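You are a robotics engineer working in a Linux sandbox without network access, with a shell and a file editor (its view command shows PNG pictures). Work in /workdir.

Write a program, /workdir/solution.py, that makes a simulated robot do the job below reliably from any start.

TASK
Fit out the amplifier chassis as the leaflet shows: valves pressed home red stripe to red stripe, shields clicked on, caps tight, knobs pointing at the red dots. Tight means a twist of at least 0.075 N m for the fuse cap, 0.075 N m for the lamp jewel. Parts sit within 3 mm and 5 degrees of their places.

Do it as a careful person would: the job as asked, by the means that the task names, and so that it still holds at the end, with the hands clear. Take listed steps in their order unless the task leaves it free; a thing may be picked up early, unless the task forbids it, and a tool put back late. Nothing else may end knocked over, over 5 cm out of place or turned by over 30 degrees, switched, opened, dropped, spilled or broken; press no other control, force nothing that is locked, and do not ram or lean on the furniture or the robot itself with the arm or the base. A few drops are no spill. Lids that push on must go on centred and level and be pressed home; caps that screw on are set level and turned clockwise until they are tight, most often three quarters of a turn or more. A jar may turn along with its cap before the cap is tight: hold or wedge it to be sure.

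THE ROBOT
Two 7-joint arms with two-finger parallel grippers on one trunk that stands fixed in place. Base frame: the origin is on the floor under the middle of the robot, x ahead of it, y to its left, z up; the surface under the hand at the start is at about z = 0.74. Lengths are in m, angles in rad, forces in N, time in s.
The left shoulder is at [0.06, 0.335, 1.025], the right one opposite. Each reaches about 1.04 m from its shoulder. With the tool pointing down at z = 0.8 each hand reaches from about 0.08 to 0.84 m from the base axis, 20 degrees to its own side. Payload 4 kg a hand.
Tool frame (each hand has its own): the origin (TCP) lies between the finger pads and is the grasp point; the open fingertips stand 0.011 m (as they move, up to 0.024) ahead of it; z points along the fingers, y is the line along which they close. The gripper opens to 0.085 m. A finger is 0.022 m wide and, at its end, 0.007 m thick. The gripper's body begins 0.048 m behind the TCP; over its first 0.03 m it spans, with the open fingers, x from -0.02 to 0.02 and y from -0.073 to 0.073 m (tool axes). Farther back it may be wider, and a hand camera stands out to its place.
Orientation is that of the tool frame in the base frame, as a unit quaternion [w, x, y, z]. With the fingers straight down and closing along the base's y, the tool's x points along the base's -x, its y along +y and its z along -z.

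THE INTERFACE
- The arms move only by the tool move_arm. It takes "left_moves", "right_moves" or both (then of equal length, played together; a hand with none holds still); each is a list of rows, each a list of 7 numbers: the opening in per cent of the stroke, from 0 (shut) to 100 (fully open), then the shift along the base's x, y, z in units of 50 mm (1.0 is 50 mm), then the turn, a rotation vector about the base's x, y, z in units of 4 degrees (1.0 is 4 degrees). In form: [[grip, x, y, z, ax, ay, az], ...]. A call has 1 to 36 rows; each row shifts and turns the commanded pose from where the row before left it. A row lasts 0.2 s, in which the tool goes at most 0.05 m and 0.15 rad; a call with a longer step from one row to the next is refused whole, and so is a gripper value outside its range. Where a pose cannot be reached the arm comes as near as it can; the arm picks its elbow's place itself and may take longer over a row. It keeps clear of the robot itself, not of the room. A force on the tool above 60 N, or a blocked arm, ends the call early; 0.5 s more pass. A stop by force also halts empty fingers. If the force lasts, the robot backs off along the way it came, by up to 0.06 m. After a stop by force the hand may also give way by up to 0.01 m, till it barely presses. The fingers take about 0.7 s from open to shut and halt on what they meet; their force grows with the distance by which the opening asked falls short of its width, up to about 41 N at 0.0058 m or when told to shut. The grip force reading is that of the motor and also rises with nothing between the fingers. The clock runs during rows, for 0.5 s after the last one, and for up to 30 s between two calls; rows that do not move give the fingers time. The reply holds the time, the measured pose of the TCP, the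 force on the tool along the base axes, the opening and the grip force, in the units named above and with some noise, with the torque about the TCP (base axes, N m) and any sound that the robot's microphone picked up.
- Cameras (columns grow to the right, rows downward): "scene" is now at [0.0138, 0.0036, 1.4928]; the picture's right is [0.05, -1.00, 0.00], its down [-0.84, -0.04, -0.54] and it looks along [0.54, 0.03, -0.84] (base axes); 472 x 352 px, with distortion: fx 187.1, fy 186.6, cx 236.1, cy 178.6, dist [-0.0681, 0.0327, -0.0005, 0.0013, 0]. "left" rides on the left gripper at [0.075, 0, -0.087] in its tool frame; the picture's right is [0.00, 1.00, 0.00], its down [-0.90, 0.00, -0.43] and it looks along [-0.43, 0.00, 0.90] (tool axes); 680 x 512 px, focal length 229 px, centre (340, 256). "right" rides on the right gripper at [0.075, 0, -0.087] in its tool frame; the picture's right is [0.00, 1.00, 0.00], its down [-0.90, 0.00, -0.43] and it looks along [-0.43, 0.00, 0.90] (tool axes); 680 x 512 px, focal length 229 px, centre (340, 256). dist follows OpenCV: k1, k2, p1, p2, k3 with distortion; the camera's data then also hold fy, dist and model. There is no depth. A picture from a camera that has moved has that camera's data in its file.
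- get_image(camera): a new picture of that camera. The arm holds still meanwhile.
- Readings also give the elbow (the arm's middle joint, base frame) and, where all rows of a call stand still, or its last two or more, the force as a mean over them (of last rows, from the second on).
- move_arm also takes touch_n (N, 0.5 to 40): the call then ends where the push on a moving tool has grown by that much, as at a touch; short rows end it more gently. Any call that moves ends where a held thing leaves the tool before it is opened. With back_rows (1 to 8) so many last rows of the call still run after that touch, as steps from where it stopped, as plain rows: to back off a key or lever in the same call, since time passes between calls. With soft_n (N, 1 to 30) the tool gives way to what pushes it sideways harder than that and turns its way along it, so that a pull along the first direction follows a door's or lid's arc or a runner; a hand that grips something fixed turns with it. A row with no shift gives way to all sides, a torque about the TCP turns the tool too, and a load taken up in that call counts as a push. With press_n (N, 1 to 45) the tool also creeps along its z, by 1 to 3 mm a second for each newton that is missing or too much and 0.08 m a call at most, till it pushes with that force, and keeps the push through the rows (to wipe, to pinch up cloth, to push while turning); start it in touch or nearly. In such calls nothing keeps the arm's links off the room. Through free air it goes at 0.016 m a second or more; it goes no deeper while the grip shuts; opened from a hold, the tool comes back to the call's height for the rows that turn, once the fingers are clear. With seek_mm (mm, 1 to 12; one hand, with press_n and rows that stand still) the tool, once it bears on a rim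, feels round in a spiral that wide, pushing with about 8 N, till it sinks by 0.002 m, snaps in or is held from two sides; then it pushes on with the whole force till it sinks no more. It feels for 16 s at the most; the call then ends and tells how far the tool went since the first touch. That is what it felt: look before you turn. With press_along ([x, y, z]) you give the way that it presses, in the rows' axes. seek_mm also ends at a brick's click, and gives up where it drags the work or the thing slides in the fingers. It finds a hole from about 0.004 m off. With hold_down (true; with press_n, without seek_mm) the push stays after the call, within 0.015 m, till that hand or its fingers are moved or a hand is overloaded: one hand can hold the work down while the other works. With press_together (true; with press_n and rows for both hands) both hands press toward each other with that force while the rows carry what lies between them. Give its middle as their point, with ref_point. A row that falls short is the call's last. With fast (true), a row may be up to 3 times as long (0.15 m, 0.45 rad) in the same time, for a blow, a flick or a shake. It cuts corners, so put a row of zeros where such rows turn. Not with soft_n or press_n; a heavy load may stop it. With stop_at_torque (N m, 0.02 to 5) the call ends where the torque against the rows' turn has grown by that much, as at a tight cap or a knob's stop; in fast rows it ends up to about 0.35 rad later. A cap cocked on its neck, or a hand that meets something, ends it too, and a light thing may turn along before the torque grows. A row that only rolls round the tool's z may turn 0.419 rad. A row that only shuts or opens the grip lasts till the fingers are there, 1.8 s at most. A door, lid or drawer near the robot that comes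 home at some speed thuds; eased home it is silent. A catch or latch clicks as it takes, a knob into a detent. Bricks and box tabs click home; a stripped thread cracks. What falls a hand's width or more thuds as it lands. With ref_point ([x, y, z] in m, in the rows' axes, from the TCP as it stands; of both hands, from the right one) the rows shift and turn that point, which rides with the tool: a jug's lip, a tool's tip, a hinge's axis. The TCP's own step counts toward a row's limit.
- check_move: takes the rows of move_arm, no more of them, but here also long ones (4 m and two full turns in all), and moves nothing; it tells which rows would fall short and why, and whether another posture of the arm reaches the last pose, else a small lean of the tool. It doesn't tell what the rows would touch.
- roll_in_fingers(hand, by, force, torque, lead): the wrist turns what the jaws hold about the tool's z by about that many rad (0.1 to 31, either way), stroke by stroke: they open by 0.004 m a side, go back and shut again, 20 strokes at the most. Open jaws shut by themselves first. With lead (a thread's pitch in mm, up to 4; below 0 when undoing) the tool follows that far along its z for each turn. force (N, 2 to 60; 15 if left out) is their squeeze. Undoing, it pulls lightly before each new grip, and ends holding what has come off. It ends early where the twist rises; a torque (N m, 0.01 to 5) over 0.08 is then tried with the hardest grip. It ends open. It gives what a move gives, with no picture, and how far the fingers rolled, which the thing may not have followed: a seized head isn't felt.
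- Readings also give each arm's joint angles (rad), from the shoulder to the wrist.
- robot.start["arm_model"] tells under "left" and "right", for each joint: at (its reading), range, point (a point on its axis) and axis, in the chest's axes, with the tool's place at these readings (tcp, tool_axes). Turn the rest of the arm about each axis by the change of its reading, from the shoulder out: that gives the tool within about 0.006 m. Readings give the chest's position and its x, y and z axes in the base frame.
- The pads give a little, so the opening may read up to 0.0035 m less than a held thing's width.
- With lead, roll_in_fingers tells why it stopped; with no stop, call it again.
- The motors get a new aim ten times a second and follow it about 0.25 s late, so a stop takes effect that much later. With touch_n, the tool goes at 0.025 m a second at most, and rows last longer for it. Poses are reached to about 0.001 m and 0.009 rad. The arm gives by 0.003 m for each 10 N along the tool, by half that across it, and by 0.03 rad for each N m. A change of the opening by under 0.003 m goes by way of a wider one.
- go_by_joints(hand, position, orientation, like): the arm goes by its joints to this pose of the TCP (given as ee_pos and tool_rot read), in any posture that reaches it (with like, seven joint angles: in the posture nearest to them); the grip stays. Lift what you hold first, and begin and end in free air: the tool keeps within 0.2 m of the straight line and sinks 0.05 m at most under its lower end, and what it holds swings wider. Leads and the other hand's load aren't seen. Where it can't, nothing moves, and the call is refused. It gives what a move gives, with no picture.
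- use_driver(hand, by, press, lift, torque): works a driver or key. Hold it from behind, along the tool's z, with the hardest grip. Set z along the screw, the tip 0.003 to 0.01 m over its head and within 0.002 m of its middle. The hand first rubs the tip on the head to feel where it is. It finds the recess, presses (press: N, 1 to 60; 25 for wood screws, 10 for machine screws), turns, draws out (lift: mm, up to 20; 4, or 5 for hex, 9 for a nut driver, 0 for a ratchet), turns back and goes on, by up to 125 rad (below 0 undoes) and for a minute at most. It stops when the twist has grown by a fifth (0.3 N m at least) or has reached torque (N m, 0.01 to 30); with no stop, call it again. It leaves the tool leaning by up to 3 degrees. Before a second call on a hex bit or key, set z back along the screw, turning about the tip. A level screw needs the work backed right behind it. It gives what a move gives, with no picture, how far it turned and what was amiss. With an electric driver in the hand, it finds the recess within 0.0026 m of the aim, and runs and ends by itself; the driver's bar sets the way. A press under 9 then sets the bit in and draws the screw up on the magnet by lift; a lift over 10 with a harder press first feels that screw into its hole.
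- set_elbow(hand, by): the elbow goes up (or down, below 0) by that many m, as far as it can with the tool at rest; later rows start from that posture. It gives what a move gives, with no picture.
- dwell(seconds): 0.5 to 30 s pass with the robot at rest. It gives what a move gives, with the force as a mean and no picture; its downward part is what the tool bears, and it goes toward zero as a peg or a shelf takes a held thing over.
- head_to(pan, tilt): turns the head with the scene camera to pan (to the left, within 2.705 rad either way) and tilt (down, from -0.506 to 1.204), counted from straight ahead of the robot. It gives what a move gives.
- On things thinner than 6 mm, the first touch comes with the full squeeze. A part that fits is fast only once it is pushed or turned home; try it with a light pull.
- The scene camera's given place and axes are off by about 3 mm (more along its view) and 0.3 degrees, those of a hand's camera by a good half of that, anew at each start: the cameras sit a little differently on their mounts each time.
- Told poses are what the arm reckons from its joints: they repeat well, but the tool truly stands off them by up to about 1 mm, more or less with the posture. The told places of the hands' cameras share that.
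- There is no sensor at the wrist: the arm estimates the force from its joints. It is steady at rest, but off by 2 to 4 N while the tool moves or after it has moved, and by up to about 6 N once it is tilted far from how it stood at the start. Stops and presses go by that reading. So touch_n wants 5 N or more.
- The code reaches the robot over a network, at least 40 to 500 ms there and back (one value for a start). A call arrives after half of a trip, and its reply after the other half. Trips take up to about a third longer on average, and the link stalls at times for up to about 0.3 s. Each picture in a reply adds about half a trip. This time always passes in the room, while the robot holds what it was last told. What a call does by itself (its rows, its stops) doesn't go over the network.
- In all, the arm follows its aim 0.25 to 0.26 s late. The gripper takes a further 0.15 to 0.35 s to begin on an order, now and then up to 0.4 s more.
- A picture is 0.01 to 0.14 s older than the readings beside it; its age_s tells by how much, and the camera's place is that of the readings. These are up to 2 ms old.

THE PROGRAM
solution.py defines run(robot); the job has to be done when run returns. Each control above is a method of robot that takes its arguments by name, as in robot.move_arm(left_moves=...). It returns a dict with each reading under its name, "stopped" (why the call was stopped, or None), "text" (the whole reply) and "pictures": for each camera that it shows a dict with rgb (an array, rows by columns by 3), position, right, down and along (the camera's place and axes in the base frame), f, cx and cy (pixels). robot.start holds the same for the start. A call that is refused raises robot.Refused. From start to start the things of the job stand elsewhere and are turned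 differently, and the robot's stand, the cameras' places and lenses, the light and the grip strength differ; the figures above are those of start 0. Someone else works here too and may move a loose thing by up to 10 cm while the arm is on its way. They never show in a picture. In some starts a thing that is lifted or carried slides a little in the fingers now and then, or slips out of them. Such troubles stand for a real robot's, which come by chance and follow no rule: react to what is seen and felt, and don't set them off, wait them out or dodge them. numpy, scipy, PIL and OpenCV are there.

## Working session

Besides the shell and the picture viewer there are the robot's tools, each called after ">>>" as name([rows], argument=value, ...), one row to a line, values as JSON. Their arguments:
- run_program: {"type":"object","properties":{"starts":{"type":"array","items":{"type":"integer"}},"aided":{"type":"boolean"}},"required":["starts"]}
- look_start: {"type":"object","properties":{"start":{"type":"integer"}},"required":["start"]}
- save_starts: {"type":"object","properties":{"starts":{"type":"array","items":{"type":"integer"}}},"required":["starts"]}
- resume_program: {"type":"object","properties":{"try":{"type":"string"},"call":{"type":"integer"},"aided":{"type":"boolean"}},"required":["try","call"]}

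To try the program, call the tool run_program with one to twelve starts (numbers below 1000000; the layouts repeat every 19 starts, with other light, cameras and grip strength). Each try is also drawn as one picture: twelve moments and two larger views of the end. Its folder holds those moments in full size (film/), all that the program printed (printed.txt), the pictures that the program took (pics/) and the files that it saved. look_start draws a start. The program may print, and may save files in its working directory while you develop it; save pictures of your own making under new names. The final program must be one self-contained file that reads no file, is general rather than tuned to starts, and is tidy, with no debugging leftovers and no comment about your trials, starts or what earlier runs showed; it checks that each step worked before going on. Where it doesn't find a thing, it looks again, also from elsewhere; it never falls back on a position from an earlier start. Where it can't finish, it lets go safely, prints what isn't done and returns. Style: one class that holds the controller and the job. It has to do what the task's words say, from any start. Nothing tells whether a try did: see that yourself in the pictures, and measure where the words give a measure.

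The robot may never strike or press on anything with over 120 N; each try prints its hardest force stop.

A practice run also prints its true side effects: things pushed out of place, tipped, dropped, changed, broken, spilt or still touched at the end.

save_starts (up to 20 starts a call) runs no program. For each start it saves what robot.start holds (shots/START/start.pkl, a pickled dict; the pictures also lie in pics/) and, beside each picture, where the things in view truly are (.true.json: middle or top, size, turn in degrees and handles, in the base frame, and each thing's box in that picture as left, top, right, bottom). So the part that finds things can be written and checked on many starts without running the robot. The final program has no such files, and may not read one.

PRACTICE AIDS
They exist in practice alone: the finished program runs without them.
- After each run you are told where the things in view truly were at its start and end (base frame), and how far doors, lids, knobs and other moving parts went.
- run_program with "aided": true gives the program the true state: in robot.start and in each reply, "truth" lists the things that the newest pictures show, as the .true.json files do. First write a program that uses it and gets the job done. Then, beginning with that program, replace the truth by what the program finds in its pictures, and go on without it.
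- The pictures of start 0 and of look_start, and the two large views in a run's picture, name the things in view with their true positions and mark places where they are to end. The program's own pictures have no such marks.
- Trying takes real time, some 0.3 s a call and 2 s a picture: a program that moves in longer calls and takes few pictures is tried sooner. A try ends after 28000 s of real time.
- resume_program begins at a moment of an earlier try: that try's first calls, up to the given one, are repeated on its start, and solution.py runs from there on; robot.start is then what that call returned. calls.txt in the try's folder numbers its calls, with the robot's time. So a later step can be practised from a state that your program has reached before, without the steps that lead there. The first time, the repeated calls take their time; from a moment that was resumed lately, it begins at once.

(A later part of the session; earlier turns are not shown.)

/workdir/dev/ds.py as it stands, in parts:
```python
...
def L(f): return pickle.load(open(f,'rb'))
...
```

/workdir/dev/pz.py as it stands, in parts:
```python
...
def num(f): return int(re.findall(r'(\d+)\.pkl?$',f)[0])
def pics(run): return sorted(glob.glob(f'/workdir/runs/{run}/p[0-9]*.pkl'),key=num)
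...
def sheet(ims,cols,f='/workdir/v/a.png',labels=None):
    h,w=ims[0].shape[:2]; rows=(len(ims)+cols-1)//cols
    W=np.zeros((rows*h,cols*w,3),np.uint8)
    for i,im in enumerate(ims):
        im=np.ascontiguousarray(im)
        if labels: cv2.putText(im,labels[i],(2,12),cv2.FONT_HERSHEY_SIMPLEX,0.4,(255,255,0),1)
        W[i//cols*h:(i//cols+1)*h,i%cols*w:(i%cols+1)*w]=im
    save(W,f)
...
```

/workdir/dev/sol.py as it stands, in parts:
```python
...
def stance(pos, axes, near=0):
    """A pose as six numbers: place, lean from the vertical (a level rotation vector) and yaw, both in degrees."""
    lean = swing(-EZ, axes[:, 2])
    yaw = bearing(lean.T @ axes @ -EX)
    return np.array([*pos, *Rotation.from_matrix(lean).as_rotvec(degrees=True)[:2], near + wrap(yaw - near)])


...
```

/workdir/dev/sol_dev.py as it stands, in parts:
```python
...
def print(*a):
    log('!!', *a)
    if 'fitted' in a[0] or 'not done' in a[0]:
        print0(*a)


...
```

>>> run_program(starts=[45,40,33,35,38,44,47,34])

```text
start 45: the program ran to its end; ended at 1463 s after 857 calls; force stops 0; side effects: pb chart was pushed out of place; picture: runs/019_start45/film.png
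truly, at the start (base frame, m): fuse middle [0.34, 0.26, 0.76], turned -92.0 degrees; pilot bulb middle [0.539, 0.338, 0.745], turned 97.0 degrees; fuse cap middle [0.287, -0.153, 0.749], turned 112.0 degrees; lamp jewel middle [0.65, -0.3, 0.751], turned -8.0 degrees; small valve middle [0.455, 0.204, 0.782], turned -127.0 degrees; small valve middle [0.399, 0.258, 0.782], turned -32.0 degrees; small valve middle [0.397, 0.206, 0.782], turned -72.0 degrees; valve shield middle [0.554, -0.205, 0.773], turned -96.0 degrees; valve shield middle [0.525, -0.288, 0.773], turned 108.0 degrees; valve shield middle [0.508, -0.19, 0.773], turned -92.0 degrees; power valve middle [0.665, 0.295, 0.781], turned -53.0 degrees; power valve middle [0.513, 0.202, 0.787], turned -147.0 degrees; rectifier valve middle [0.48, 0.325, 0.757], turned 113.0 degrees; amplifier knob middle [0.325, -0.083, 0.748], turned -67.0 degrees; amplifier knob middle [0.476, -0.254, 0.748], turned -18.0 degrees; amplifier knob middle [0.383, -0.206, 0.748], turned -75.0 degrees
truly, at the end (base frame, m): fuse cap middle [0.407, -0.122, 0.823], turned -46.0 degrees; lamp jewel middle [0.407, -0.072, 0.818], turned -66.0 degrees; valve shield middle [0.465, 0.08, 0.83], turned 94.0 degrees; valve shield middle [0.465, 0.035, 0.83], turned -23.0 degrees; valve shield middle [0.465, 0.125, 0.83], turned -32.0 degrees; power valve middle [0.465, -0.068, 0.838], turned -90.0 degrees; power valve middle [0.465, -0.018, 0.838], turned -91.0 degrees; rectifier valve middle [0.466, -0.122, 0.845], turned -90.0 degrees; amplifier knob middle [0.407, 0.118, 0.807], turned -89.0 degrees; amplifier knob middle [0.407, -0.02, 0.807], turned -90.0 degrees; amplifier knob middle [0.407, 0.026, 0.807], turned -90.0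 degrees; amplifier knob middle [0.407, 0.072, 0.807], turned -90.0 degrees; machine head middle [0.373, -0.628, 0.746], turned -82.0 degrees; tuning button middle [0.327, -0.568, 0.744], turned -75.0 degrees; machine head middle [0.373, -0.699, 0.746], turned -100.0 degrees; tuning button middle [0.326, -0.506, 0.744], turned -90.0 degrees
all parts are fitted

start 40: the program ran to its end; ended at 1724 s after 837 calls; force stops 0; side effects: none; picture: runs/019_start40/film.png
truly, at the start (base frame, m): fuse middle [0.325, 0.266, 0.76], turned -90.0 degrees; pilot bulb middle [0.276, 0.204, 0.745], turned -92.0 degrees; fuse cap middle [0.284, -0.095, 0.749], turned -84.0 degrees; lamp jewel middle [0.291, -0.264, 0.751], turned -1.0 degrees; small valve middle [0.448, 0.179, 0.769], turned -2.0 degrees; small valve middle [0.401, 0.365, 0.769], turned -86.0 degrees; small valve middle [0.384, 0.214, 0.782], turned -70.0 degrees; valve shield middle [0.505, -0.184, 0.773], turned -91.0 degrees; valve shield middle [0.516, -0.301, 0.773], turned 90.0 degrees; valve shield middle [0.47, -0.239, 0.773], turned -89.0 degrees; power valve middle [0.64, 0.244, 0.781], turned 95.0 degrees; power valve middle [0.5, 0.214, 0.787], turned -145.0 degrees; rectifier valve middle [0.436, 0.316, 0.757], turned -92.0 degrees; amplifier knob middle [0.405, -0.225, 0.748], turned 114.0 degrees; amplifier knob middle [0.306, -0.212, 0.748], turned -144.0 degrees; amplifier knob middle [0.35, -0.224, 0.748], turned -8.0 degrees
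truly, at the end (base frame, m): fuse cap middle [0.357, -0.122, 0.823], turned 120.0 degrees; lamp jewel middle [0.357, -0.072, 0.818], turned -173.0 degrees; valve shield middle [0.415, 0.125, 0.83], turned -149.0 degrees; valve shield middle [0.415, 0.035, 0.83], turned 111.0 degrees; valve shield middle [0.415, 0.08, 0.83], turned -139.0 degrees; power valve middle [0.415, -0.018, 0.838], turned -91.0 degrees; power valve middle [0.416, -0.068, 0.838], turned -90.0 degrees; rectifier valve middle [0.416, -0.122, 0.845], turned -91.0 degrees; amplifier knob middle [0.357, 0.026, 0.807], turned -90.0 degrees; amplifier knob middle [0.357, 0.118, 0.807], turned -90.0 degrees; amplifier knob middle [0.357, 0.072, 0.807], turned -89.0 degrees; amplifier knob middle [0.357, -0.02, 0.807], turned -90.0 degrees; machine head middle [0.323, -0.628, 0.746], turned -82.0 degrees; pedalboard middle [0.491, 0.584, 0.779], turned -90.0 degrees; machine head middle [0.323, -0.699, 0.746], turned -100.0 degrees; tuning button middle [0.277, -0.568, 0.744], turned -75.0 degrees
all parts are fitted

start 33: the program ran to its end; ended at 1571 s after 1035 calls; force stops 0; side effects: none; picture: runs/019_start33/film.png
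truly, at the start (base frame, m): fuse middle [0.425, 0.366, 0.76], turned -90.0 degrees; pilot bulb middle [0.38, 0.144, 0.753], turned -18.0 degrees; fuse cap middle [0.375, -0.184, 0.749], turned 169.0 degrees; lamp jewel middle [0.575, -0.165, 0.751], turned 116.0 degrees; small valve middle [0.542, 0.314, 0.782], turned -125.0 degrees; small valve middle [0.487, 0.407, 0.769], turned -13.0 degrees; small valve middle [0.484, 0.314, 0.782], turned -70.0 degrees; valve shield middle [0.706, -0.166, 0.773], turned 174.0 degrees; valve shield middle [0.63, -0.182, 0.773], turned 113.0 degrees; valve shield middle [0.614, -0.09, 0.773], turned -105.0 degrees; power valve middle [0.717, 0.366, 0.781], turned -44.0 degrees; power valve middle [0.644, 0.356, 0.781], turned 100.0 degrees; rectifier valve middle [0.541, 0.429, 0.773], turned -144.0 degrees; amplifier knob middle [0.487, -0.083, 0.748], turned -163.0 degrees; amplifier knob middle [0.517, -0.157, 0.748], turned 156.0 degrees; amplifier knob middle [0.394, -0.048, 0.748], turned -169.0 degrees
truly, at the end (base frame, m): fuse cap middle [0.457, -0.022, 0.823], turned 44.0 degrees; lamp jewel middle [0.457, 0.028, 0.818], turned 17.0 degrees; valve shield middle [0.515, 0.225, 0.83], turned 59.0 degrees; valve shield middle [0.515, 0.18, 0.83], turned -142.0 degrees; valve shield middle [0.515, 0.135, 0.83], turned 55.0 degrees; power valve middle [0.515, 0.082, 0.838], turned -90.0 degrees; power valve middle [0.515, 0.032, 0.838], turned -91.0 degrees; rectifier valve middle [0.515, -0.022, 0.845], turned -90.0 degrees; amplifier knob middle [0.457, 0.126, 0.807], turned -89.0 degrees; amplifier knob middle [0.457, 0.218, 0.807], turned -90.0 degrees; amplifier knob middle [0.457, 0.08, 0.807], turned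 -90.0 degrees; amplifier knob middle [0.457, 0.172, 0.807], turned -91.0 degrees; black power lead middle [0.365, 0.583, 0.743]; machine head middle [0.423, -0.599, 0.746], turned -100.0 degrees; blue patch lead middle [0.45, 0.589, 0.743]; machine head middle [0.423, -0.528, 0.746], turned -82.0 degrees
all parts are fitted

start 35: the program ran to its end; ended at 1313 s after 841 calls; force stops 0; side effects: none; picture: runs/019_start35/film.png
truly, at the start (base frame, m): fuse middle [0.394, 0.363, 0.76], turned -90.0 degrees; pilot bulb middle [0.323, 0.316, 0.753], turned 125.0 degrees; fuse cap middle [0.383, 0.049, 0.749], turned 53.0 degrees; lamp jewel middle [0.335, -0.246, 0.751], turned -91.0 degrees; small valve middle [0.511, 0.312, 0.782], turned -125.0 degrees; small valve middle [0.453, 0.363, 0.782], turned -30.0 degrees; small valve middle [0.453, 0.311, 0.782], turned -70.0 degrees; valve shield middle [0.62, -0.093, 0.773], turned -91.0 degrees; valve shield middle [0.606, -0.15, 0.773], turned 21.0 degrees; valve shield middle [0.54, -0.091, 0.773], turned -85.0 degrees; power valve middle [0.639, 0.354, 0.781], turned -125.0 degrees; power valve middle [0.569, 0.312, 0.787], turned -145.0 degrees; rectifier valve middle [0.49, 0.464, 0.757], turned -13.0 degrees; amplifier knob middle [0.557, -0.166, 0.748], turned 114.0 degrees; amplifier knob middle [0.384, -0.199, 0.748], turned -55.0 degrees; amplifier knob middle [0.348, -0.064, 0.748], turned -141.0 degrees
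truly, at the end (base frame, m): fuse cap middle [0.457, -0.022, 0.823], turned -46.0 degrees; lamp jewel middle [0.457, 0.028, 0.818], turned 3.0 degrees; small valve middle [0.515, 0.18, 0.83], turned -91.0 degrees; valve shield middle [0.62, -0.093, 0.773], turned -91.0 degrees; valve shield middle [0.515, 0.135, 0.83], turned -39.0 degrees; valve shield middle [0.515, 0.225, 0.83], turned -94.0 degrees; power valve middle [0.639, 0.354, 0.781], turned -125.0 degrees; power valve middle [0.569, 0.312, 0.787], turned -145.0 degrees; rectifier valve middle [0.49, 0.464, 0.757], turned -13.0 degrees; amplifier knob middle [0.557, -0.166, 0.748], turned 114.0 degrees; amplifier knob middle [0.384, -0.199, 0.748], turned -55.0 degrees; amplifier knob middle [0.348, -0.064, 0.748], turned -141.0 degrees; amplifier knob middle [0.457, -0.097, 0.748], turned -97.0 degrees; black power lead middle [0.365, 0.583, 0.743]; machine head middle [0.423, -0.599, 0.746], turned -100.0 degrees; blue patch lead middle [0.45, 0.59, 0.743]
not done: shield, power valve, rectifier, knob

start 38: the program ran to its end; ended at 1347 s after 766 calls; force stops 0; side effects: none; picture: runs/019_start38/film.png
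truly, at the start (base frame, m): fuse middle [0.36, 0.288, 0.76], turned -96.0 degrees; pilot bulb middle [0.331, 0.006, 0.753], turned -172.0 degrees; fuse cap middle [0.329, -0.244, 0.749], turned -155.0 degrees; lamp jewel middle [0.387, -0.133, 0.751], turned 12.0 degrees; small valve middle [0.471, 0.223, 0.782], turned -131.0 degrees; small valve middle [0.419, 0.281, 0.782], turned -36.0 degrees; small valve middle [0.413, 0.23, 0.782], turned -76.0 degrees; valve shield middle [0.728, -0.268, 0.773], turned -94.0 degrees; valve shield middle [0.617, -0.303, 0.773], turned 28.0 degrees; valve shield middle [0.612, -0.249, 0.773], turned 105.0 degrees; power valve middle [0.65, 0.306, 0.781], turned -165.0 degrees; power valve middle [0.528, 0.217, 0.787], turned -151.0 degrees; rectifier valve middle [0.476, 0.275, 0.794], turned -71.0 degrees; amplifier knob middle [0.489, -0.204, 0.748], turned -55.0 degrees; amplifier knob middle [0.534, -0.195, 0.748], turned -132.0 degrees; amplifier knob middle [0.422, -0.249, 0.748], turned -169.0 degrees
truly, at the end (base frame, m): fuse cap middle [0.457, -0.122, 0.823], turned -165.0 degrees; lamp jewel middle [0.457, -0.072, 0.818], turned 145.0 degrees; small valve middle [0.515, 0.079, 0.83], turned -89.0 degrees; valve shield middle [0.515, 0.125, 0.83], turned 76.0 degrees; valve shield middle [0.515, 0.08, 0.83], turned 8.0 degrees; valve shield middle [0.515, 0.035, 0.83], turned -175.0 degrees; power valve middle [0.515, -0.068, 0.838], turned -90.0 degrees; power valve middle [0.516, -0.018, 0.838], turned -91.0 degrees; rectifier valve middle [0.515, -0.122, 0.845], turned -91.0 degrees; amplifier knob middle [0.457, 0.118, 0.807], turned -91.0 degrees; amplifier knob middle [0.457, -0.02, 0.807], turned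 -90.0 degrees; amplifier knob middle [0.457, 0.026, 0.807], turned -91.0 degrees; amplifier knob middle [0.457, 0.072, 0.807], turned -89.0 degrees; tuning button middle [0.377, -0.568, 0.744], turned -75.0 degrees; machine head middle [0.423, -0.628, 0.746], turned -82.0 degrees; machine head middle [0.423, -0.699, 0.746], turned -100.0 degrees
all parts are fitted

start 44: the program ran to its end; ended at 1282 s after 828 calls; force stops 0; side effects: none; picture: runs/019_start44/film.png
truly, at the start (base frame, m): fuse middle [0.351, 0.249, 0.76], turned -89.0 degrees; pilot bulb middle [0.452, 0.349, 0.753], turned -38.0 degrees; fuse cap middle [0.331, -0.181, 0.749], turned 33.0 degrees; lamp jewel middle [0.282, -0.347, 0.751], turned 86.0 degrees; small valve middle [0.468, 0.198, 0.782], turned -124.0 degrees; small valve middle [0.435, 0.313, 0.769], turned 149.0 degrees; small valve middle [0.41, 0.197, 0.782], turned -69.0 degrees; valve shield middle [0.564, -0.212, 0.773], turned -101.0 degrees; valve shield middle [0.551, -0.288, 0.773], turned -85.0 degrees; valve shield middle [0.517, -0.199, 0.773], turned -94.0 degrees; power valve middle [0.608, 0.282, 0.781], turned -152.0 degrees; power valve middle [0.526, 0.199, 0.787], turned -144.0 degrees; rectifier valve middle [0.468, 0.25, 0.794], turned -64.0 degrees; amplifier knob middle [0.469, -0.221, 0.748], turned -118.0 degrees; amplifier knob middle [0.449, -0.303, 0.748], turned -122.0 degrees; amplifier knob middle [0.329, -0.101, 0.748], turned -8.0 degrees
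truly, at the end (base frame, m): fuse cap middle [0.407, -0.122, 0.823], turned -19.0 degrees; lamp jewel middle [0.407, -0.072, 0.818], turned 166.0 degrees; valve shield middle [0.465, 0.08, 0.83], turned 149.0 degrees; valve shield middle [0.465, 0.035, 0.83], turned -5.0 degrees; valve shield middle [0.465, 0.125, 0.83], turned 36.0 degrees; power valve middle [0.465, -0.068, 0.838], turned -90.0 degrees; power valve middle [0.465, -0.018, 0.838], turned -91.0 degrees; rectifier valve middle [0.465, -0.123, 0.845], turned -89.0 degrees; amplifier knob middle [0.407, 0.026, 0.807], turned -90.0 degrees; amplifier knob middle [0.407, -0.02, 0.807], turned -90.0 degrees; amplifier knob middle [0.407, 0.072, 0.807], turned -90.0 degrees; amplifier knob middle [0.407, 0.118, 0.807], turned -91.0 degrees; machine head middle [0.373, -0.628, 0.746], turned -82.0 degrees; tuning button middle [0.327, -0.568, 0.744], turned -75.0 degrees; machine head middle [0.373, -0.699, 0.746], turned -100.0 degrees; tuning button middle [0.326, -0.506, 0.744], turned -90.0 degrees
all parts are fitted

start 47: the program ran to its end; ended at 1363 s after 803 calls; force stops 0; side effects: none; picture: runs/019_start47/film.png
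truly, at the start (base frame, m): fuse middle [0.388, 0.293, 0.76], turned -97.0 degrees; pilot bulb middle [0.329, 0.013, 0.753], turned -54.0 degrees; fuse cap middle [0.337, -0.081, 0.749], turned 1.0 degrees; lamp jewel middle [0.369, -0.312, 0.751], turned -39.0 degrees; small valve middle [0.498, 0.227, 0.782], turned -132.0 degrees; small valve middle [0.447, 0.286, 0.782], turned -37.0 degrees; small valve middle [0.435, 0.2, 0.769], turned -18.0 degrees; valve shield middle [0.61, -0.212, 0.773], turned -90.0 degrees; valve shield middle [0.769, -0.286, 0.773], turned -120.0 degrees; valve shield middle [0.558, -0.225, 0.773], turned -93.0 degrees; power valve middle [0.694, 0.276, 0.781], turned -116.0 degrees; power valve middle [0.556, 0.22, 0.787], turned -152.0 degrees; rectifier valve middle [0.504, 0.279, 0.794], turned -72.0 degrees; amplifier knob middle [0.384, -0.098, 0.748], turned -56.0 degrees; amplifier knob middle [0.495, -0.308, 0.748], turned 7.0 degrees; amplifier knob middle [0.33, -0.151, 0.748], turned -19.0 degrees
truly, at the end (base frame, m): fuse cap middle [0.457, -0.122, 0.823], turned -32.0 degrees; lamp jewel middle [0.457, -0.072, 0.818], turned 58.0 degrees; valve shield middle [0.515, 0.08, 0.83], turned 124.0 degrees; valve shield middle [0.515, 0.125, 0.83], turned 60.0 degrees; valve shield middle [0.515, 0.035, 0.83], turned -20.0 degrees; power valve middle [0.515, -0.018, 0.838], turned -93.0 degrees; power valve middle [0.517, -0.068, 0.839], turned -91.0 degrees; rectifier valve middle [0.515, -0.122, 0.845], turned -90.0 degrees; amplifier knob middle [0.457, 0.072, 0.807], turned -90.0 degrees; amplifier knob middle [0.457, -0.02, 0.807], turned -90.0 degrees; amplifier knob middle [0.457, 0.118, 0.807], turned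 -89.0 degrees; amplifier knob middle [0.457, 0.026, 0.807], turned -90.0 degrees; tuning button middle [0.377, -0.568, 0.744], turned -75.0 degrees; machine head middle [0.423, -0.628, 0.746], turned -82.0 degrees; machine head middle [0.423, -0.699, 0.746], turned -100.0 degrees; tuning button middle [0.376, -0.506, 0.744], turned -90.0 degrees
all parts are fitted

start 34: the program ran to its end; ended at 1514 s after 850 calls; force stops 0; side effects: none; picture: runs/019_start34/film.png
truly, at the start (base frame, m): fuse middle [0.358, 0.266, 0.76], turned -91.0 degrees; pilot bulb middle [0.338, 0.315, 0.753], turned -45.0 degrees; fuse cap middle [0.294, -0.08, 0.749], turned -167.0 degrees; lamp jewel middle [0.278, -0.235, 0.751], turned -51.0 degrees; small valve middle [0.475, 0.213, 0.782], turned -126.0 degrees; small valve middle [0.409, 0.301, 0.769], turned -68.0 degrees; small valve middle [0.417, 0.213, 0.782], turned -71.0 degrees; valve shield middle [0.509, -0.26, 0.773], turned -108.0 degrees; valve shield middle [0.611, -0.258, 0.773], turned 46.0 degrees; valve shield middle [0.513, -0.202, 0.773], turned -76.0 degrees; power valve middle [0.68, 0.305, 0.781], turned -2.0 degrees; power valve middle [0.533, 0.212, 0.787], turned -146.0 degrees; rectifier valve middle [0.475, 0.265, 0.794], turned -66.0 degrees; amplifier knob middle [0.456, -0.221, 0.748], turned -73.0 degrees; amplifier knob middle [0.41, -0.186, 0.748], turned -166.0 degrees; amplifier knob middle [0.286, -0.138, 0.748], turned 152.0 degrees
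truly, at the end (base frame, m): fuse cap middle [0.407, -0.122, 0.823], turned -130.0 degrees; lamp jewel middle [0.407, -0.072, 0.818], turned 119.0 degrees; valve shield middle [0.465, 0.08, 0.83], turned -48.0 degrees; valve shield middle [0.465, 0.125, 0.83], turned -164.0 degrees; valve shield middle [0.465, 0.035, 0.83], turned 43.0 degrees; power valve middle [0.466, -0.018, 0.838], turned -91.0 degrees; power valve middle [0.466, -0.068, 0.838], turned -91.0 degrees; rectifier valve middle [0.465, -0.122, 0.845], turned -90.0 degrees; amplifier knob middle [0.407, -0.02, 0.807], turned -90.0 degrees; amplifier knob middle [0.407, 0.072, 0.807], turned -90.0 degrees; amplifier knob middle [0.407, 0.026, 0.807], turned -89.0 degrees; amplifier knob middle [0.407, 0.118, 0.807], turned -91.0 degrees; machine head middle [0.373, -0.628, 0.746], turned -82.0 degrees; tuning button middle [0.327, -0.568, 0.744], turned -75.0 degrees; machine head middle [0.373, -0.699, 0.746], turned -100.0 degrees; tuning button middle [0.326, -0.506, 0.744], turned -90.0 degrees
all parts are fitted
```

```bash
cd /workdir; grep -E '!!|SLIP|END|noway|short|REFUSED|push|missed|unwind' runs/019_*/log.txt | cut -c10-200
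```

```text
start33/log.txt:10#12   check left hand would fall short: row 7, 8, 9, 10, 11, 12, 13, 14, 15, 16, 17, 18, 19, 20, 21, 22 (row 7: joint 6, 7 at its end (1 is at the shoulder); short by 0.001 
start33/log.txt:13#16   check left hand would fall short: row 14, 15, 16, 17, 18, 19, 20, 21, 22, 23, 24, 25, 26, 27, 28, 29, 30 (row 14: joint 7 at its end (1 is at the shoulder); short by 0
start33/log.txt:371#261 !! fuse cap: the fuse cap seems to have been moved
start33/log.txt:386#274 !! fuse cap: the fuse cap is not there
start33/log.txt:1514#993 !! knob: the knob seems to have been moved
start33/log.txt:1568#1034   unwind left [-1.328, 0.457, -0.782, 1.665, 0.342, 1.161, 2.208]
start33/log.txt:1571#1035 !! all parts are fitted
start33/log.txt:1571#1035 END cpu 84.77 real 1536.53 MB 271
start34/log.txt:184#124   noway right [-124 -131  101] [  0.1 -25.    0. ] -> [-61 315  39] [  0. -25.   0.] no route [454.8   0.2]
start34/log.txt:1246#677   SLIP at [-119 -136   42]
start34/log.txt:1246#677 !! knob: the knob slipped out
start34/log.txt:1514#850 !! all parts are fitted
start34/log.txt:1514#850 END cpu 60.91 real 1354.43 MB 273
start35/log.txt:5#3   check left hand would fall short: row 5, 6, 7, 8, 9, 10, 11, 12, 13, 14, 15, 16, 17, 18 (row 5: joint 6, 7 at its end (1 is at the shoulder); short by 0.004 m and 0.105 
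start35/log.txt:109#67   unwind left [-1.553, 0.714, -1.321, 1.656, 0.707, 1.342, 1.862]
start35/log.txt:838#486 !! shield: the shield is not there
start35/log.txt:1196#752   unwind right [-0.209, 0.422, 0.824, 1.712, -0.335, 1.155, 2.869]
start35/log.txt:1313#841 !! not done: shield, power valve, rectifier, knob
start35/log.txt:1313#841 END cpu 89.87 real 1168.55 MB 264
start38/log.txt:1347#766 !! all parts are fitted
start38/log.txt:1347#766 END cpu 57.95 real 1217.91 MB 265
start40/log.txt:127#75   check right hand would fall short: row 9, 10, 11, 12, 13, 14, 15, 16, 17, 18, 19, 20, 21, 22, 23, 24 (row 9: joint 6, 7 at its end (1 is at the shoulder); short by 0.
start40/log.txt:131#79   check right hand would fall short: row 18, 19, 20, 21, 22, 23, 24, 25, 26, 27, 28, 29, 30 (row 18: joint 7 at its end (1 is at the shoulder); short by 0.0 m and 0.105
start40/log.txt:324#173   unwind right [-1.564, 0.745, -1.37, 1.667, 0.747, 1.368, 1.817]
start40/log.txt:1724#837 !! all parts are fitted
start40/log.txt:1724#837 END cpu 78.78 real 1588.53 MB 265
start44/log.txt:1282#828 !! all parts are fitted
start44/log.txt:1282#828 END cpu 59.61 real 1175.16 MB 267
start45/log.txt:296#198   unwind left [-1.351, 0.478, -0.824, 1.66, 0.372, 1.171, 2.182]
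start45/log.txt:843#485   unwind left [-1.361, 0.48, -0.848, 1.669, 0.387, 1.171, 2.161]
start45/log.txt:1463#857 !! all parts are fitted
start45/log.txt:1463#857 END cpu 64.65 real 1363.26 MB 269
start47/log.txt:1363#803 !! all parts are fitted
start47/log.txt:1363#803 END cpu 58.59 real 1249.53 MB 266
```

View /workdir/runs/019_start45/film.png

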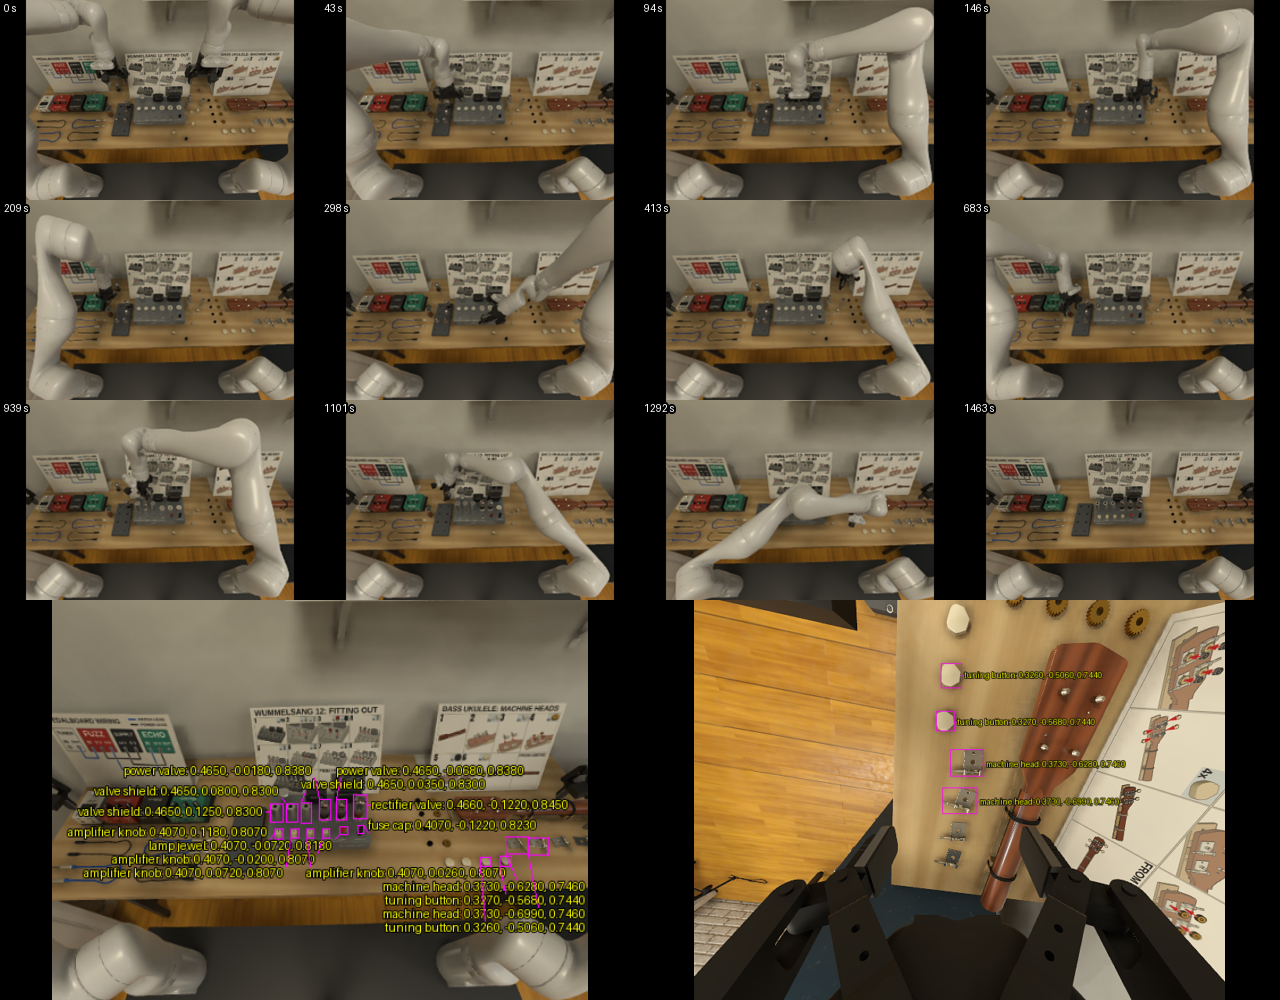

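```bash
cd /workdir; sed -n 1,24p runs/019_start45/log.txt | cut -c1-330; ls runs/019_start45/film; awk -F'[ ]+' 'NR>=95 && NR<=150' runs/019_start45/calls.txt | cut -c1-140
```

```text
24#20 calibrated left 6 [-1.5 -1.2  2.7  3.5  0.2 -0.9] [465.1  -0.  796.7] 0.02
79#62 survey left 14 [np.int64(204), -320] [-38 230 -46]
79#62    rectifier[ 14 325 -38]90/1.13 small valve[ -9 204 -14]0/1.03 power valve[201 295 -15]0/1.00 small valve[-65 258 -14]0/1.00 small valve[-68 206 -14]0/0.99 power valve[ 48 202  -9]0/0.98 fuse[-125  260  -36]0/0.85 bulb[ 74 337 -52]90/0.80 fuse[-46 387 -53]90/0.60 bulb[-85 390 -52]90/0.56
113#82 calibrated right 6 [ 0.7  0.2 -1.5  0.6 -0.4  2. ] [465.2   0.2 796. ] -0.13
164#124 survey right 14 [np.int64(204), np.int64(-218)] [-38 230 -46]
164#124    thumb nut[  39 -350  -51]0/1.25 thumb nut[ -17 -350  -51]0/1.19 thumb nut[  95 -350  -51]0/1.16 thumb nut[ -73 -350  -51]0/1.11 fuse cap[-178 -152  -47]0/1.10 jewel[ 185 -300  -45]0/1.06 shield[  43 -190  -23]0/1.06 shield[  90 -205  -23]0/1.01 knob[-140  -82  -48]0/1.00 knob[ -82 -206  -48]0/1.00 shield[  60 -288  -2
195#138 seen left bulb@[ 74 338 -52] tilt 90 tr 0.87 sg inf was 0.80
195#138 grasp left slant 90 lay 11.75 [   9.7    2.3 -166.9]
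201#142   glimpse 0.73 bulb@[ 74 338 -52] tilt 90 tr 0.89
207#146   shut 10.10 24.40 off [-0.2  0.8  0.2] F [-0.1, -0.2, -0.5]
209#147 on left lay 7.61 [  -0.     0.2 -180. ]
218#150   down bulb@[-145    0  -51] tilt 90 tr 1.00 above -0.10
238#166 seen right bulb@[-146    2  -52] tilt 90 tr 0.96 sg inf was 1.00
238#166 grasp left slant 90 pass 5.32 [   0.     0.  -179.9]
249#171   glimpse 0.76 bulb@[-146    2  -52] tilt 90 tr 0.96
255#175   shut 8.70 23.90 off [-0.3  0.   0.4] F [0.8, -1.3, 0.0]
258#176 on left pass 3.60 
278#187   in air [-44.7  11.1  85.9] bulb@[-129    0   54] tilt 40 tr 0.89 moved [0.5 1.2 1.1]
278#187 grasp right slant 0 insert 2.47 [  40.1    3.1 -155.6]
284#191   glimpse 0.76 bulb@[-129    0   54] tilt 40 tr 0.91
289#194   shut 9.50 23.30 off [0.3 0.1 0.1] F [-0.1, 0.3, 1.2]
296#198   unwind left [-1.351, 0.478, -0.824, 1.66, 0.372, 1.171, 2.182]
298#199   unwound left [-0.976, 0.363, -0.253, 1.681, 0.096, 1.11, 2.445]
298#199 on right insert 0.40 [ -0.3  -0.  -90. ]
00_0s.png
01_43s.png
02_94s.png
03_146s.png
04_209s.png
05_298s.png
06_413s.png
07_683s.png
08_939s.png
09_1101s.png
10_1292s.png
11_1463s.png
95 129.2 s check_move
96 130.8 s move_arm
97 131.0 s get_image
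98 131.3 s check_move
99 132.4 s move_arm
100 132.5 s get_image
101 133.0 s check_move
102 134.4 s move_arm
103 134.6 s get_image
104 134.9 s check_move
105 138.3 s move_arm
106 138.5 s get_image
107 138.9 s check_move
108 146.0 s move_arm
109 146.1 s get_image
110 146.5 s check_move
111 149.7 s move_arm
112 149.9 s get_image
113 150.2 s check_move
114 151.4 s move_arm
115 151.6 s get_image
116 151.9 s check_move
117 153.3 s move_arm
118 153.5 s get_image
119 153.8 s check_move
120 156.8 s move_arm
121 157.0 s get_image
122 157.3 s check_move
123 164.2 s move_arm
124 164.3 s get_image
125 171.5 s check_move
126 176.5 s move_arm
127 176.8 s check_move
128 183.6 s move_arm
129 183.8 s get_image
130 184.1 s check_move
131 187.4 s move_arm
132 187.5 s get_image
133 187.8 s check_move
134 191.1 s move_arm
135 191.3 s get_image
136 191.6 s check_move
137 194.9 s move_arm
138 195.0 s get_image
139 198.3 s move_arm
140 198.4 s check_move
141 200.7 s move_arm
142 200.8 s get_image
143 202.3 s move_arm
144 203.4 s move_arm
145 205.6 s move_arm
146 207.1 s move_arm
147 209.3 s move_arm
148 209.7 s check_move
149 215.1 s move_arm
150 217.5 s move_arm
```

```bash
cd /workdir; grep -nE 'survey|search|shield' runs/019_start35/log.txt | cut -c1-420; cat dev/pz.py
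```

```text
3:95#65 survey left 14 [np.int64(212), -320] [-34 238 -46]
8:182#128 survey right 14 [np.int64(212), np.int64(-212)] [-34 238 -46]
9:182#128    thumb nut[  39 -350  -51]0/1.11 thumb nut[  95 -350  -51]0/1.08 thumb nut[ -18 -350  -51]0/1.07 shield[  25 -191  -23]0/0.99 thumb nut[ -74 -350  -51]0/0.98 knob[-167 -164  -48]0/0.94 knob[-132 -299  -48]0/0.94 shield[  91 -250  -23]0/0.92 knob[  41 -266  -48]0/0.92 jewel[-181 -347  -45]0/0.92 knob[ -58 -197  -48]0/0.91 fuse cap[-132  -51  -47]0/0.88 bulb[4 2 5]90/0.67 knob[-139 -390  -45]133/0.61 bulb[-
82:723#411 seen left shield@[  25 -191  -23] tilt 0 tr 0.93 sg inf was 0.99
84:728#415   glimpse 0.78 shield@[  25 -191  -23] tilt 0 tr 0.95
87:741#422   hover shield@[  0 125 108] tilt 0 tr 0.95 marks 5 [-0.4 -0.1  0. ]
90:756#434 check shield@[  0 125  33] tilt 0 tr 0.92 sg inf off [-0.4  0.2  0. ] other 0.00 [-0.5  1.2  0.1] 1.62 True
91:776#448 seen right shield@[  91 -250  -23] tilt 0 tr 0.86 sg inf was 0.92
93:782#452   glimpse 0.74 shield@[  91 -250  -23] tilt 0 tr 0.88
96:794#459   hover shield@[  0  35 108] tilt 0 tr 0.88 marks 6 [ 0.2 -0.   0. ]
99:811#471 check shield@[ 0 35 33] tilt 0 tr 0.85 sg inf off [-0.4 -0.2  0. ] other 0.01 [-0.5 -0.6  0.3] 1.06 True
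100:838#486 !! shield: the shield is not there
101:894#529 survey left 14 [np.int64(210), np.int64(-212)] [-34 238 -46]
103:946#573 survey right 14 [np.int64(210), np.int64(-210)] [-34 238 -46]
105:1002#617 survey left 14 [np.int64(212), np.int64(-210)] [-34 238 -46]
107:1062#661 survey right 14 [np.int64(212), np.int64(-212)] [-34 238 -46]
109:1132#706 survey left 14 [np.int64(210), np.int64(-212)] [-34 238 -46]
111:1188#750 survey right 14 [np.int64(210), np.int64(-212)] [-34 238 -46]
115:1251#795 survey left 14 [np.int64(210), np.int64(-212)] [-34 238 -46]
117:1304#839 survey right 14 [np.int64(210), np.int64(-210)] [-34 238 -46]
119:1313#841 !! not done: shield, power valve, rectifier, knob
"""helpers on job pictures"""
from ds import *
import re
def num(f): return int(re.findall(r'(\d+)\.pkl?$',f)[0])
def pics(run): return sorted(glob.glob(f'/workdir/runs/{run}/p[0-9]*.pkl'),key=num)
def rawview(p):
    v=make_view(p,p['mount']); v.pos=v.pos-p['offset']; return v
def dview(p,boxes):
    v=rawview(p); return develop(v,boxes+p['other'],hand_mask(v,*p['pose'],p['width']),p['bench'])
def crop(v,point,half=0.03,size=240,up=EZ):
    """virtual camera looking at point"""
    z=unit(point-v.pos); x=unit(np.cross(z,up)); y=np.cross(z,x)
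    g=plane_grid(point,np.stack([y,x],1),size//2,size//2,half*2/size)
    return cv2.remap(v.rgb,np.float32(project(v,g)),None,cv2.INTER_CUBIC)
def sheet(ims,cols,f='/workdir/v/a.png',labels=None):
    h,w=ims[0].shape[:2]; rows=(len(ims)+cols-1)//cols
    W=np.zeros((rows*h,cols*w,3),np.uint8)
    for i,im in enumerate(ims):
        im=np.ascontiguousarray(im)
        if labels: cv2.putText(im,labels[i],(2,12),cv2.FONT_HERSHEY_SIMPLEX,0.4,(255,255,0),1)
        W[i//cols*h:(i//cols+1)*h,i%cols*w:(i%cols+1)*w]=im
    save(W,f)
TN={'fuse':'fuse','pilot bulb':'bulb','fuse cap':'fuse cap','lamp jewel':'jewel','small valve':'small valve','valve shield':'shield','power valve':'power valve','rectifier valve':'rectifier','amplifier knob':'knob'}
def shots(run,a,b,name,pick=lambda t:True,half=0.045,size=220,up=EX):
    ims,lab=[],[]
    for f in pics(run):
        if a<=num(f)<=b:
            p=L(f); T=[t for t in p['truth'] or [] if TN.get(t['name'])==name and pick(t)]
            if T:
                v=rawview(p); t=min(T,key=lambda t:np.linalg.norm(t['centre']-v.pos)); ims.append(crop(v,np.array(t['centre']),half,size,up)); lab.append(f"{run[4:]} {num(f)} t{t['tilt']} d{np.linalg.norm(t['centre']-v.pos):.2f}")
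    return ims,lab
```

```bash
cd /workdir/dev; export OMP_NUM_THREADS=1 OPENBLAS_NUM_THREADS=1; cat > q25.py <<'EOF'
from pz import *
from PIL import Image
for f in pics('019_start45'):
    if 125<=num(f)<=145:
        p=L(f); print(num(f),p['hand'],np.round((stance(*p['pose'])-[.4651,0,.7965,0,0,0])*[1000,1000,1000,1,1,1]))
ims=[np.array(Image.open(f'/workdir/runs/019_start45/film/{n}').convert('RGB')) for n in ('03_146s.png','04_209s.png')]
print(ims[0].shape)
ims=[cv2.resize(i[60:220,0:240],(680,512),interpolation=cv2.INTER_CUBIC) for i in ims]
ims+=[L(f'/workdir/runs/019_start45/p{n}.pkl')['rgb'] for n in (129,132,135,138)]
sheet([cv2.resize(i,(510,384)) for i in ims],3,labels=['146s','209s','129','132','135','138'])
EOF
python q25.py; grep -E '#(573|661|750|839) ' ../runs/019_start35/log.txt | cut -c1-500;  sed -n 9p ../runs/019_start35/log.txt | cut -c330-800
```

```text
129 left [  69.  279.   23.  -25.   -0. -100.]
132 left [ 104.  284.  -14.    0.   25. -145.]
135 left [  26.  286.   20.  -25.   -0. -100.]
138 left [  39.  290.   18.    0.   25. -145.]
142 left [  78.  326.   15.   10.    2. -167.]
(400, 640, 3)
946#573 survey right 14 [np.int64(210), np.int64(-210)] [-34 238 -46]
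946#573    thumb nut[  39 -350  -51]0/1.09 thumb nut[  95 -350  -51]0/1.07 thumb nut[ -18 -350  -51]0/1.06 thumb nut[ -74 -350  -51]0/1.00 knob[  41 -266  -48]0/0.99 knob[-167 -164  -48]0/0.94 knob[-132 -299  -48]0/0.93 knob[ -58 -197  -48]0/0.93 knob[-141 -399  -46]90/0.65 thumb nut[ 48 -37  34]91/0.59
1062#661 survey right 14 [np.int64(212), np.int64(-212)] [-34 238 -46]
1062#661    thumb nut[  38 -350  -51]0/1.08 thumb nut[ -18 -350  -51]0/1.07 thumb nut[  95 -350  -51]0/1.06 thumb nut[ -74 -350  -51]0/1.03 knob[  41 -266  -48]0/0.96 knob[-132 -299  -48]0/0.95 knob[ -58 -197  -48]0/0.94 knob[-167 -164  -48]0/0.93 knob[-141 -399  -46]90/0.65
1188#750 survey right 14 [np.int64(210), np.int64(-212)] [-34 238 -46]
1188#750    thumb nut[  39 -350  -51]0/1.07 thumb nut[ -18 -350  -51]0/1.07 thumb nut[  95 -350  -51]0/1.07 thumb nut[ -74 -350  -51]0/1.02 knob[-132 -299  -48]0/0.97 knob[  41 -266  -48]0/0.94 knob[-167 -164  -48]0/0.93 knob[ -58 -197  -48]0/0.93 knob[-141 -399  -46]90/0.65
1304#839 survey right 14 [np.int64(210), np.int64(-210)] [-34 238 -46]
1304#839    thumb nut[  39 -350  -51]0/1.08 thumb nut[ -17 -350  -51]0/1.06 thumb nut[  95 -350  -51]0/1.06 thumb nut[ -74 -350  -51]0/1.04 knob[  41 -266  -48]0/0.98 knob[-132 -299  -48]0/0.96 knob[ -58 -197  -48]0/0.92 knob[-167 -164  -48]0/0.91 knob[-141 -399  -46]90/0.65
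.91 fuse cap[-132  -51  -47]0/0.88 bulb[4 2 5]90/0.67 knob[-139 -390  -45]133/0.61 bulb[-148 -394  -52]90/0.58 small valve[ 104 -177    1]60/0.56
```

View /workdir/v/a.png

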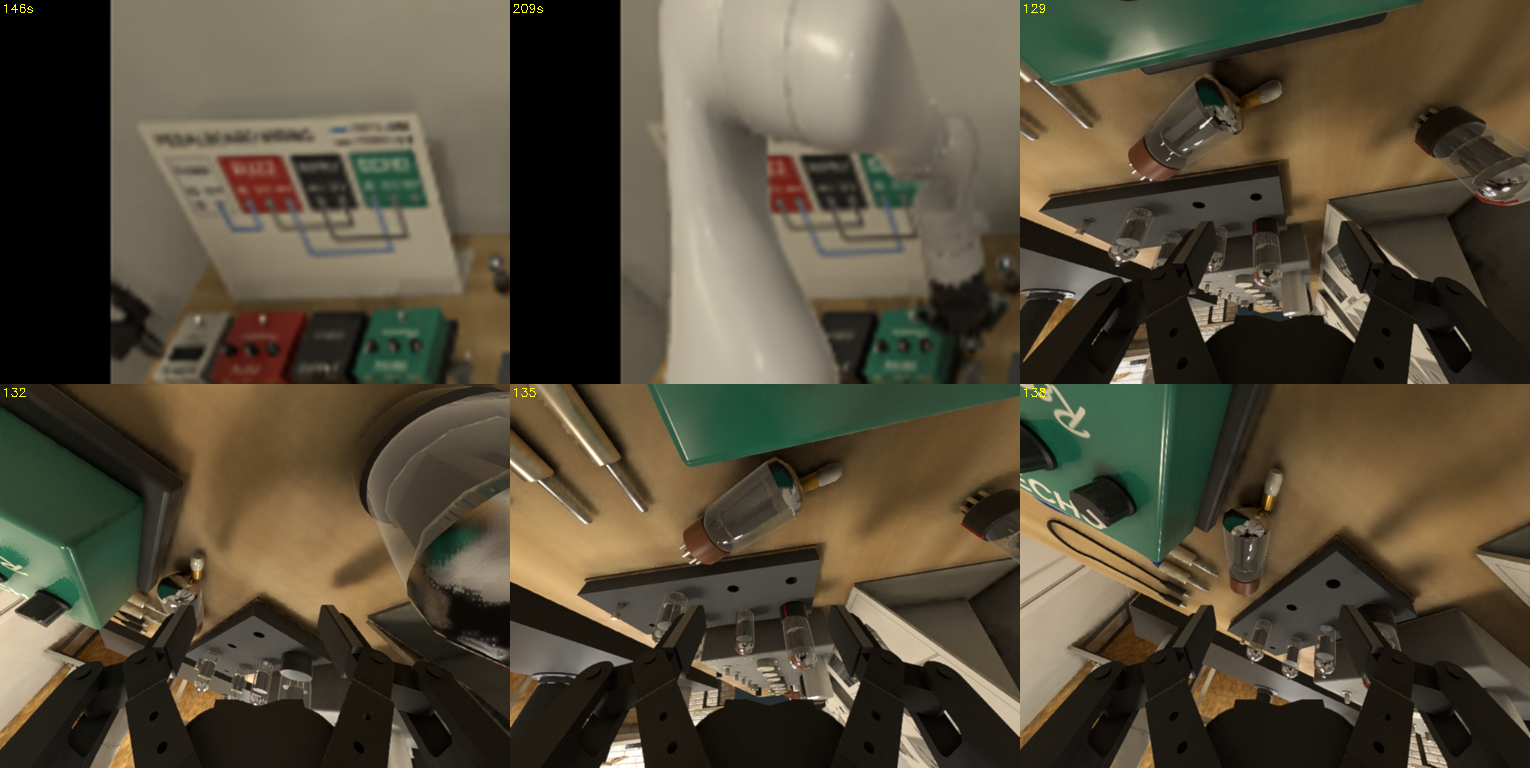

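```bash
cd /workdir/dev; export OMP_NUM_THREADS=1 OPENBLAS_NUM_THREADS=1; cat > q25.py <<'EOF'
from pz import *
from PIL import Image
N=('03_146s.png','05_298s.png','06_413s.png','07_683s.png','08_939s.png','09_1101s.png')
ims=[np.array(Image.open(f'/workdir/runs/019_start45/film/{n}').convert('RGB')) for n in N]
ims=[cv2.resize(i[40:240,40:340],(510,340),interpolation=cv2.INTER_CUBIC) for i in ims]
sheet(ims,3,labels=list(N))
for f in pics('019_start45'):
    p=L(f); s=np.round((stance(*p['pose'])-[.4651,0,.7965,0,0,0])*[1000,1000,1000,1,1,1])
    if num(f)>199 and p['hand']=='left' and s[1]>230: print(num(f),p['hand'],s)
EOF
python q25.py; grep -E 'grasp|unw|in air' ../runs/019_start45/log.txt | cut -c1-110
```

```text
338 left [-124.  304.   72.   25.    0.   99.]
341 left [-87. 338.  57.  -0.  25. 144.]
344 left [-85. 277.  59.  25.   0.  54.]
347 left [-47. 253.  48.  25.   0.  54.]
351 left [-66. 258.  60.   0.   0.  80.]
375 left [-58. 239.  53.  25.   0.  19.]
378 left [-20. 289.  15.  -0.  25.  64.]
381 left [-101.  256.   35.   -0.   -0.   64.]
384 left [-131.  301.   -2.  -25.   -0.  154.]
412 left [-104.  235.   31.  -25.    0.  144.]
415 left [ 40. 298.  24.  -0.  25. 100.]
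418 left [-110.  287.    6.  -25.    0.   99.]
421 left [-130.  299.   34.  -25.   -0.   99.]
565 left [203. 332.  62.  25.   0.  37.]
568 left [189. 399.  43.   0.   0. 127.]
571 left [120. 321.  57.  25.   0.  82.]
574 left [173. 369.  79.  25.   0.  82.]
578 left [201. 295.  66.   0.   0.  30.]
605 left [  3. 253.  70.  25.  -0. 121.]
608 left [ -75.  251.   24.  -25.    0. -149.]
611 left [-37. 241.  29. -25.   0. 166.]
656 left [   3.  319.   20.    0.    0. -157.]
195#138 grasp left slant 90 lay 11.75 [   9.7    2.3 -166.9]
238#166 grasp left slant 90 pass 5.32 [   0.     0.  -179.9]
278#187   in air [-44.7  11.1  85.9] bulb@[-129    0   54] tilt 40 tr 0.89 moved [0.5 1.2 1.1]
278#187 grasp right slant 0 insert 2.47 [  40.1    3.1 -155.6]
296#198   unwind left [-1.351, 0.478, -0.824, 1.66, 0.372, 1.171, 2.182]
298#199   unwound left [-0.976, 0.363, -0.253, 1.681, 0.096, 1.11, 2.445]
332#227 grasp right slant 0 insert 0.53 [  0.   0. -60.]
395#265 grasp right slant 0 insert 0.72 [ 0.  0. 70.]
526#308 grasp left slant 0 insert 1.00 [  0.   0. -20.]
639#347 grasp left slant 0 insert 0.15 [ 0.  0. 80.]
690#384 grasp left slant 0 insert 0.33 [ 0.  0. 20.]
745#421 grasp left slant 0 insert 0.47 [ 0.  0. 20.]
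802#460 grasp left slant 0 insert 0.71 [  0.3  -0.2 120. ]
843#485   unwind left [-1.361, 0.48, -0.848, 1.669, 0.387, 1.171, 2.161]
846#486   unwound left [-0.949, 0.361, -0.222, 1.681, 0.087, 1.11, 2.443]
860#498 grasp right slant 0 insert 0.81 [  0.   0. -50.]
913#535 grasp right slant 0 insert 0.95 [  0.  -0. 120.]
978#574 grasp left slant 0 insert 0.54 [ 0.  0. 30.]
1039#611 grasp left slant 0 insert 0.63 [   0.    0. -130.]
1104#650 grasp left slant 90 pass 3.94 [  -0.   -0. -157.]
1148#672   in air [-44.6  11.1  85.9] rectifier@[-131    0   53] tilt 46 tr 1.02 mark -119.8 moved [-0.2 -0.5 
1148#672 grasp right slant 0 insert 0.94 [ 46.3  -0.8 129. ]
1231#717 grasp left slant 0 insert 0.65 [ 0.  0. 50.]
1289#754 grasp left slant 0 insert 0.74 [ 0.  0. 30.]
1342#791 grasp left slant 0 insert 0.83 [ 0.  0. 20.]
1404#829 grasp right slant 0 insert 0.84 [ 0.  0. 50.]
```

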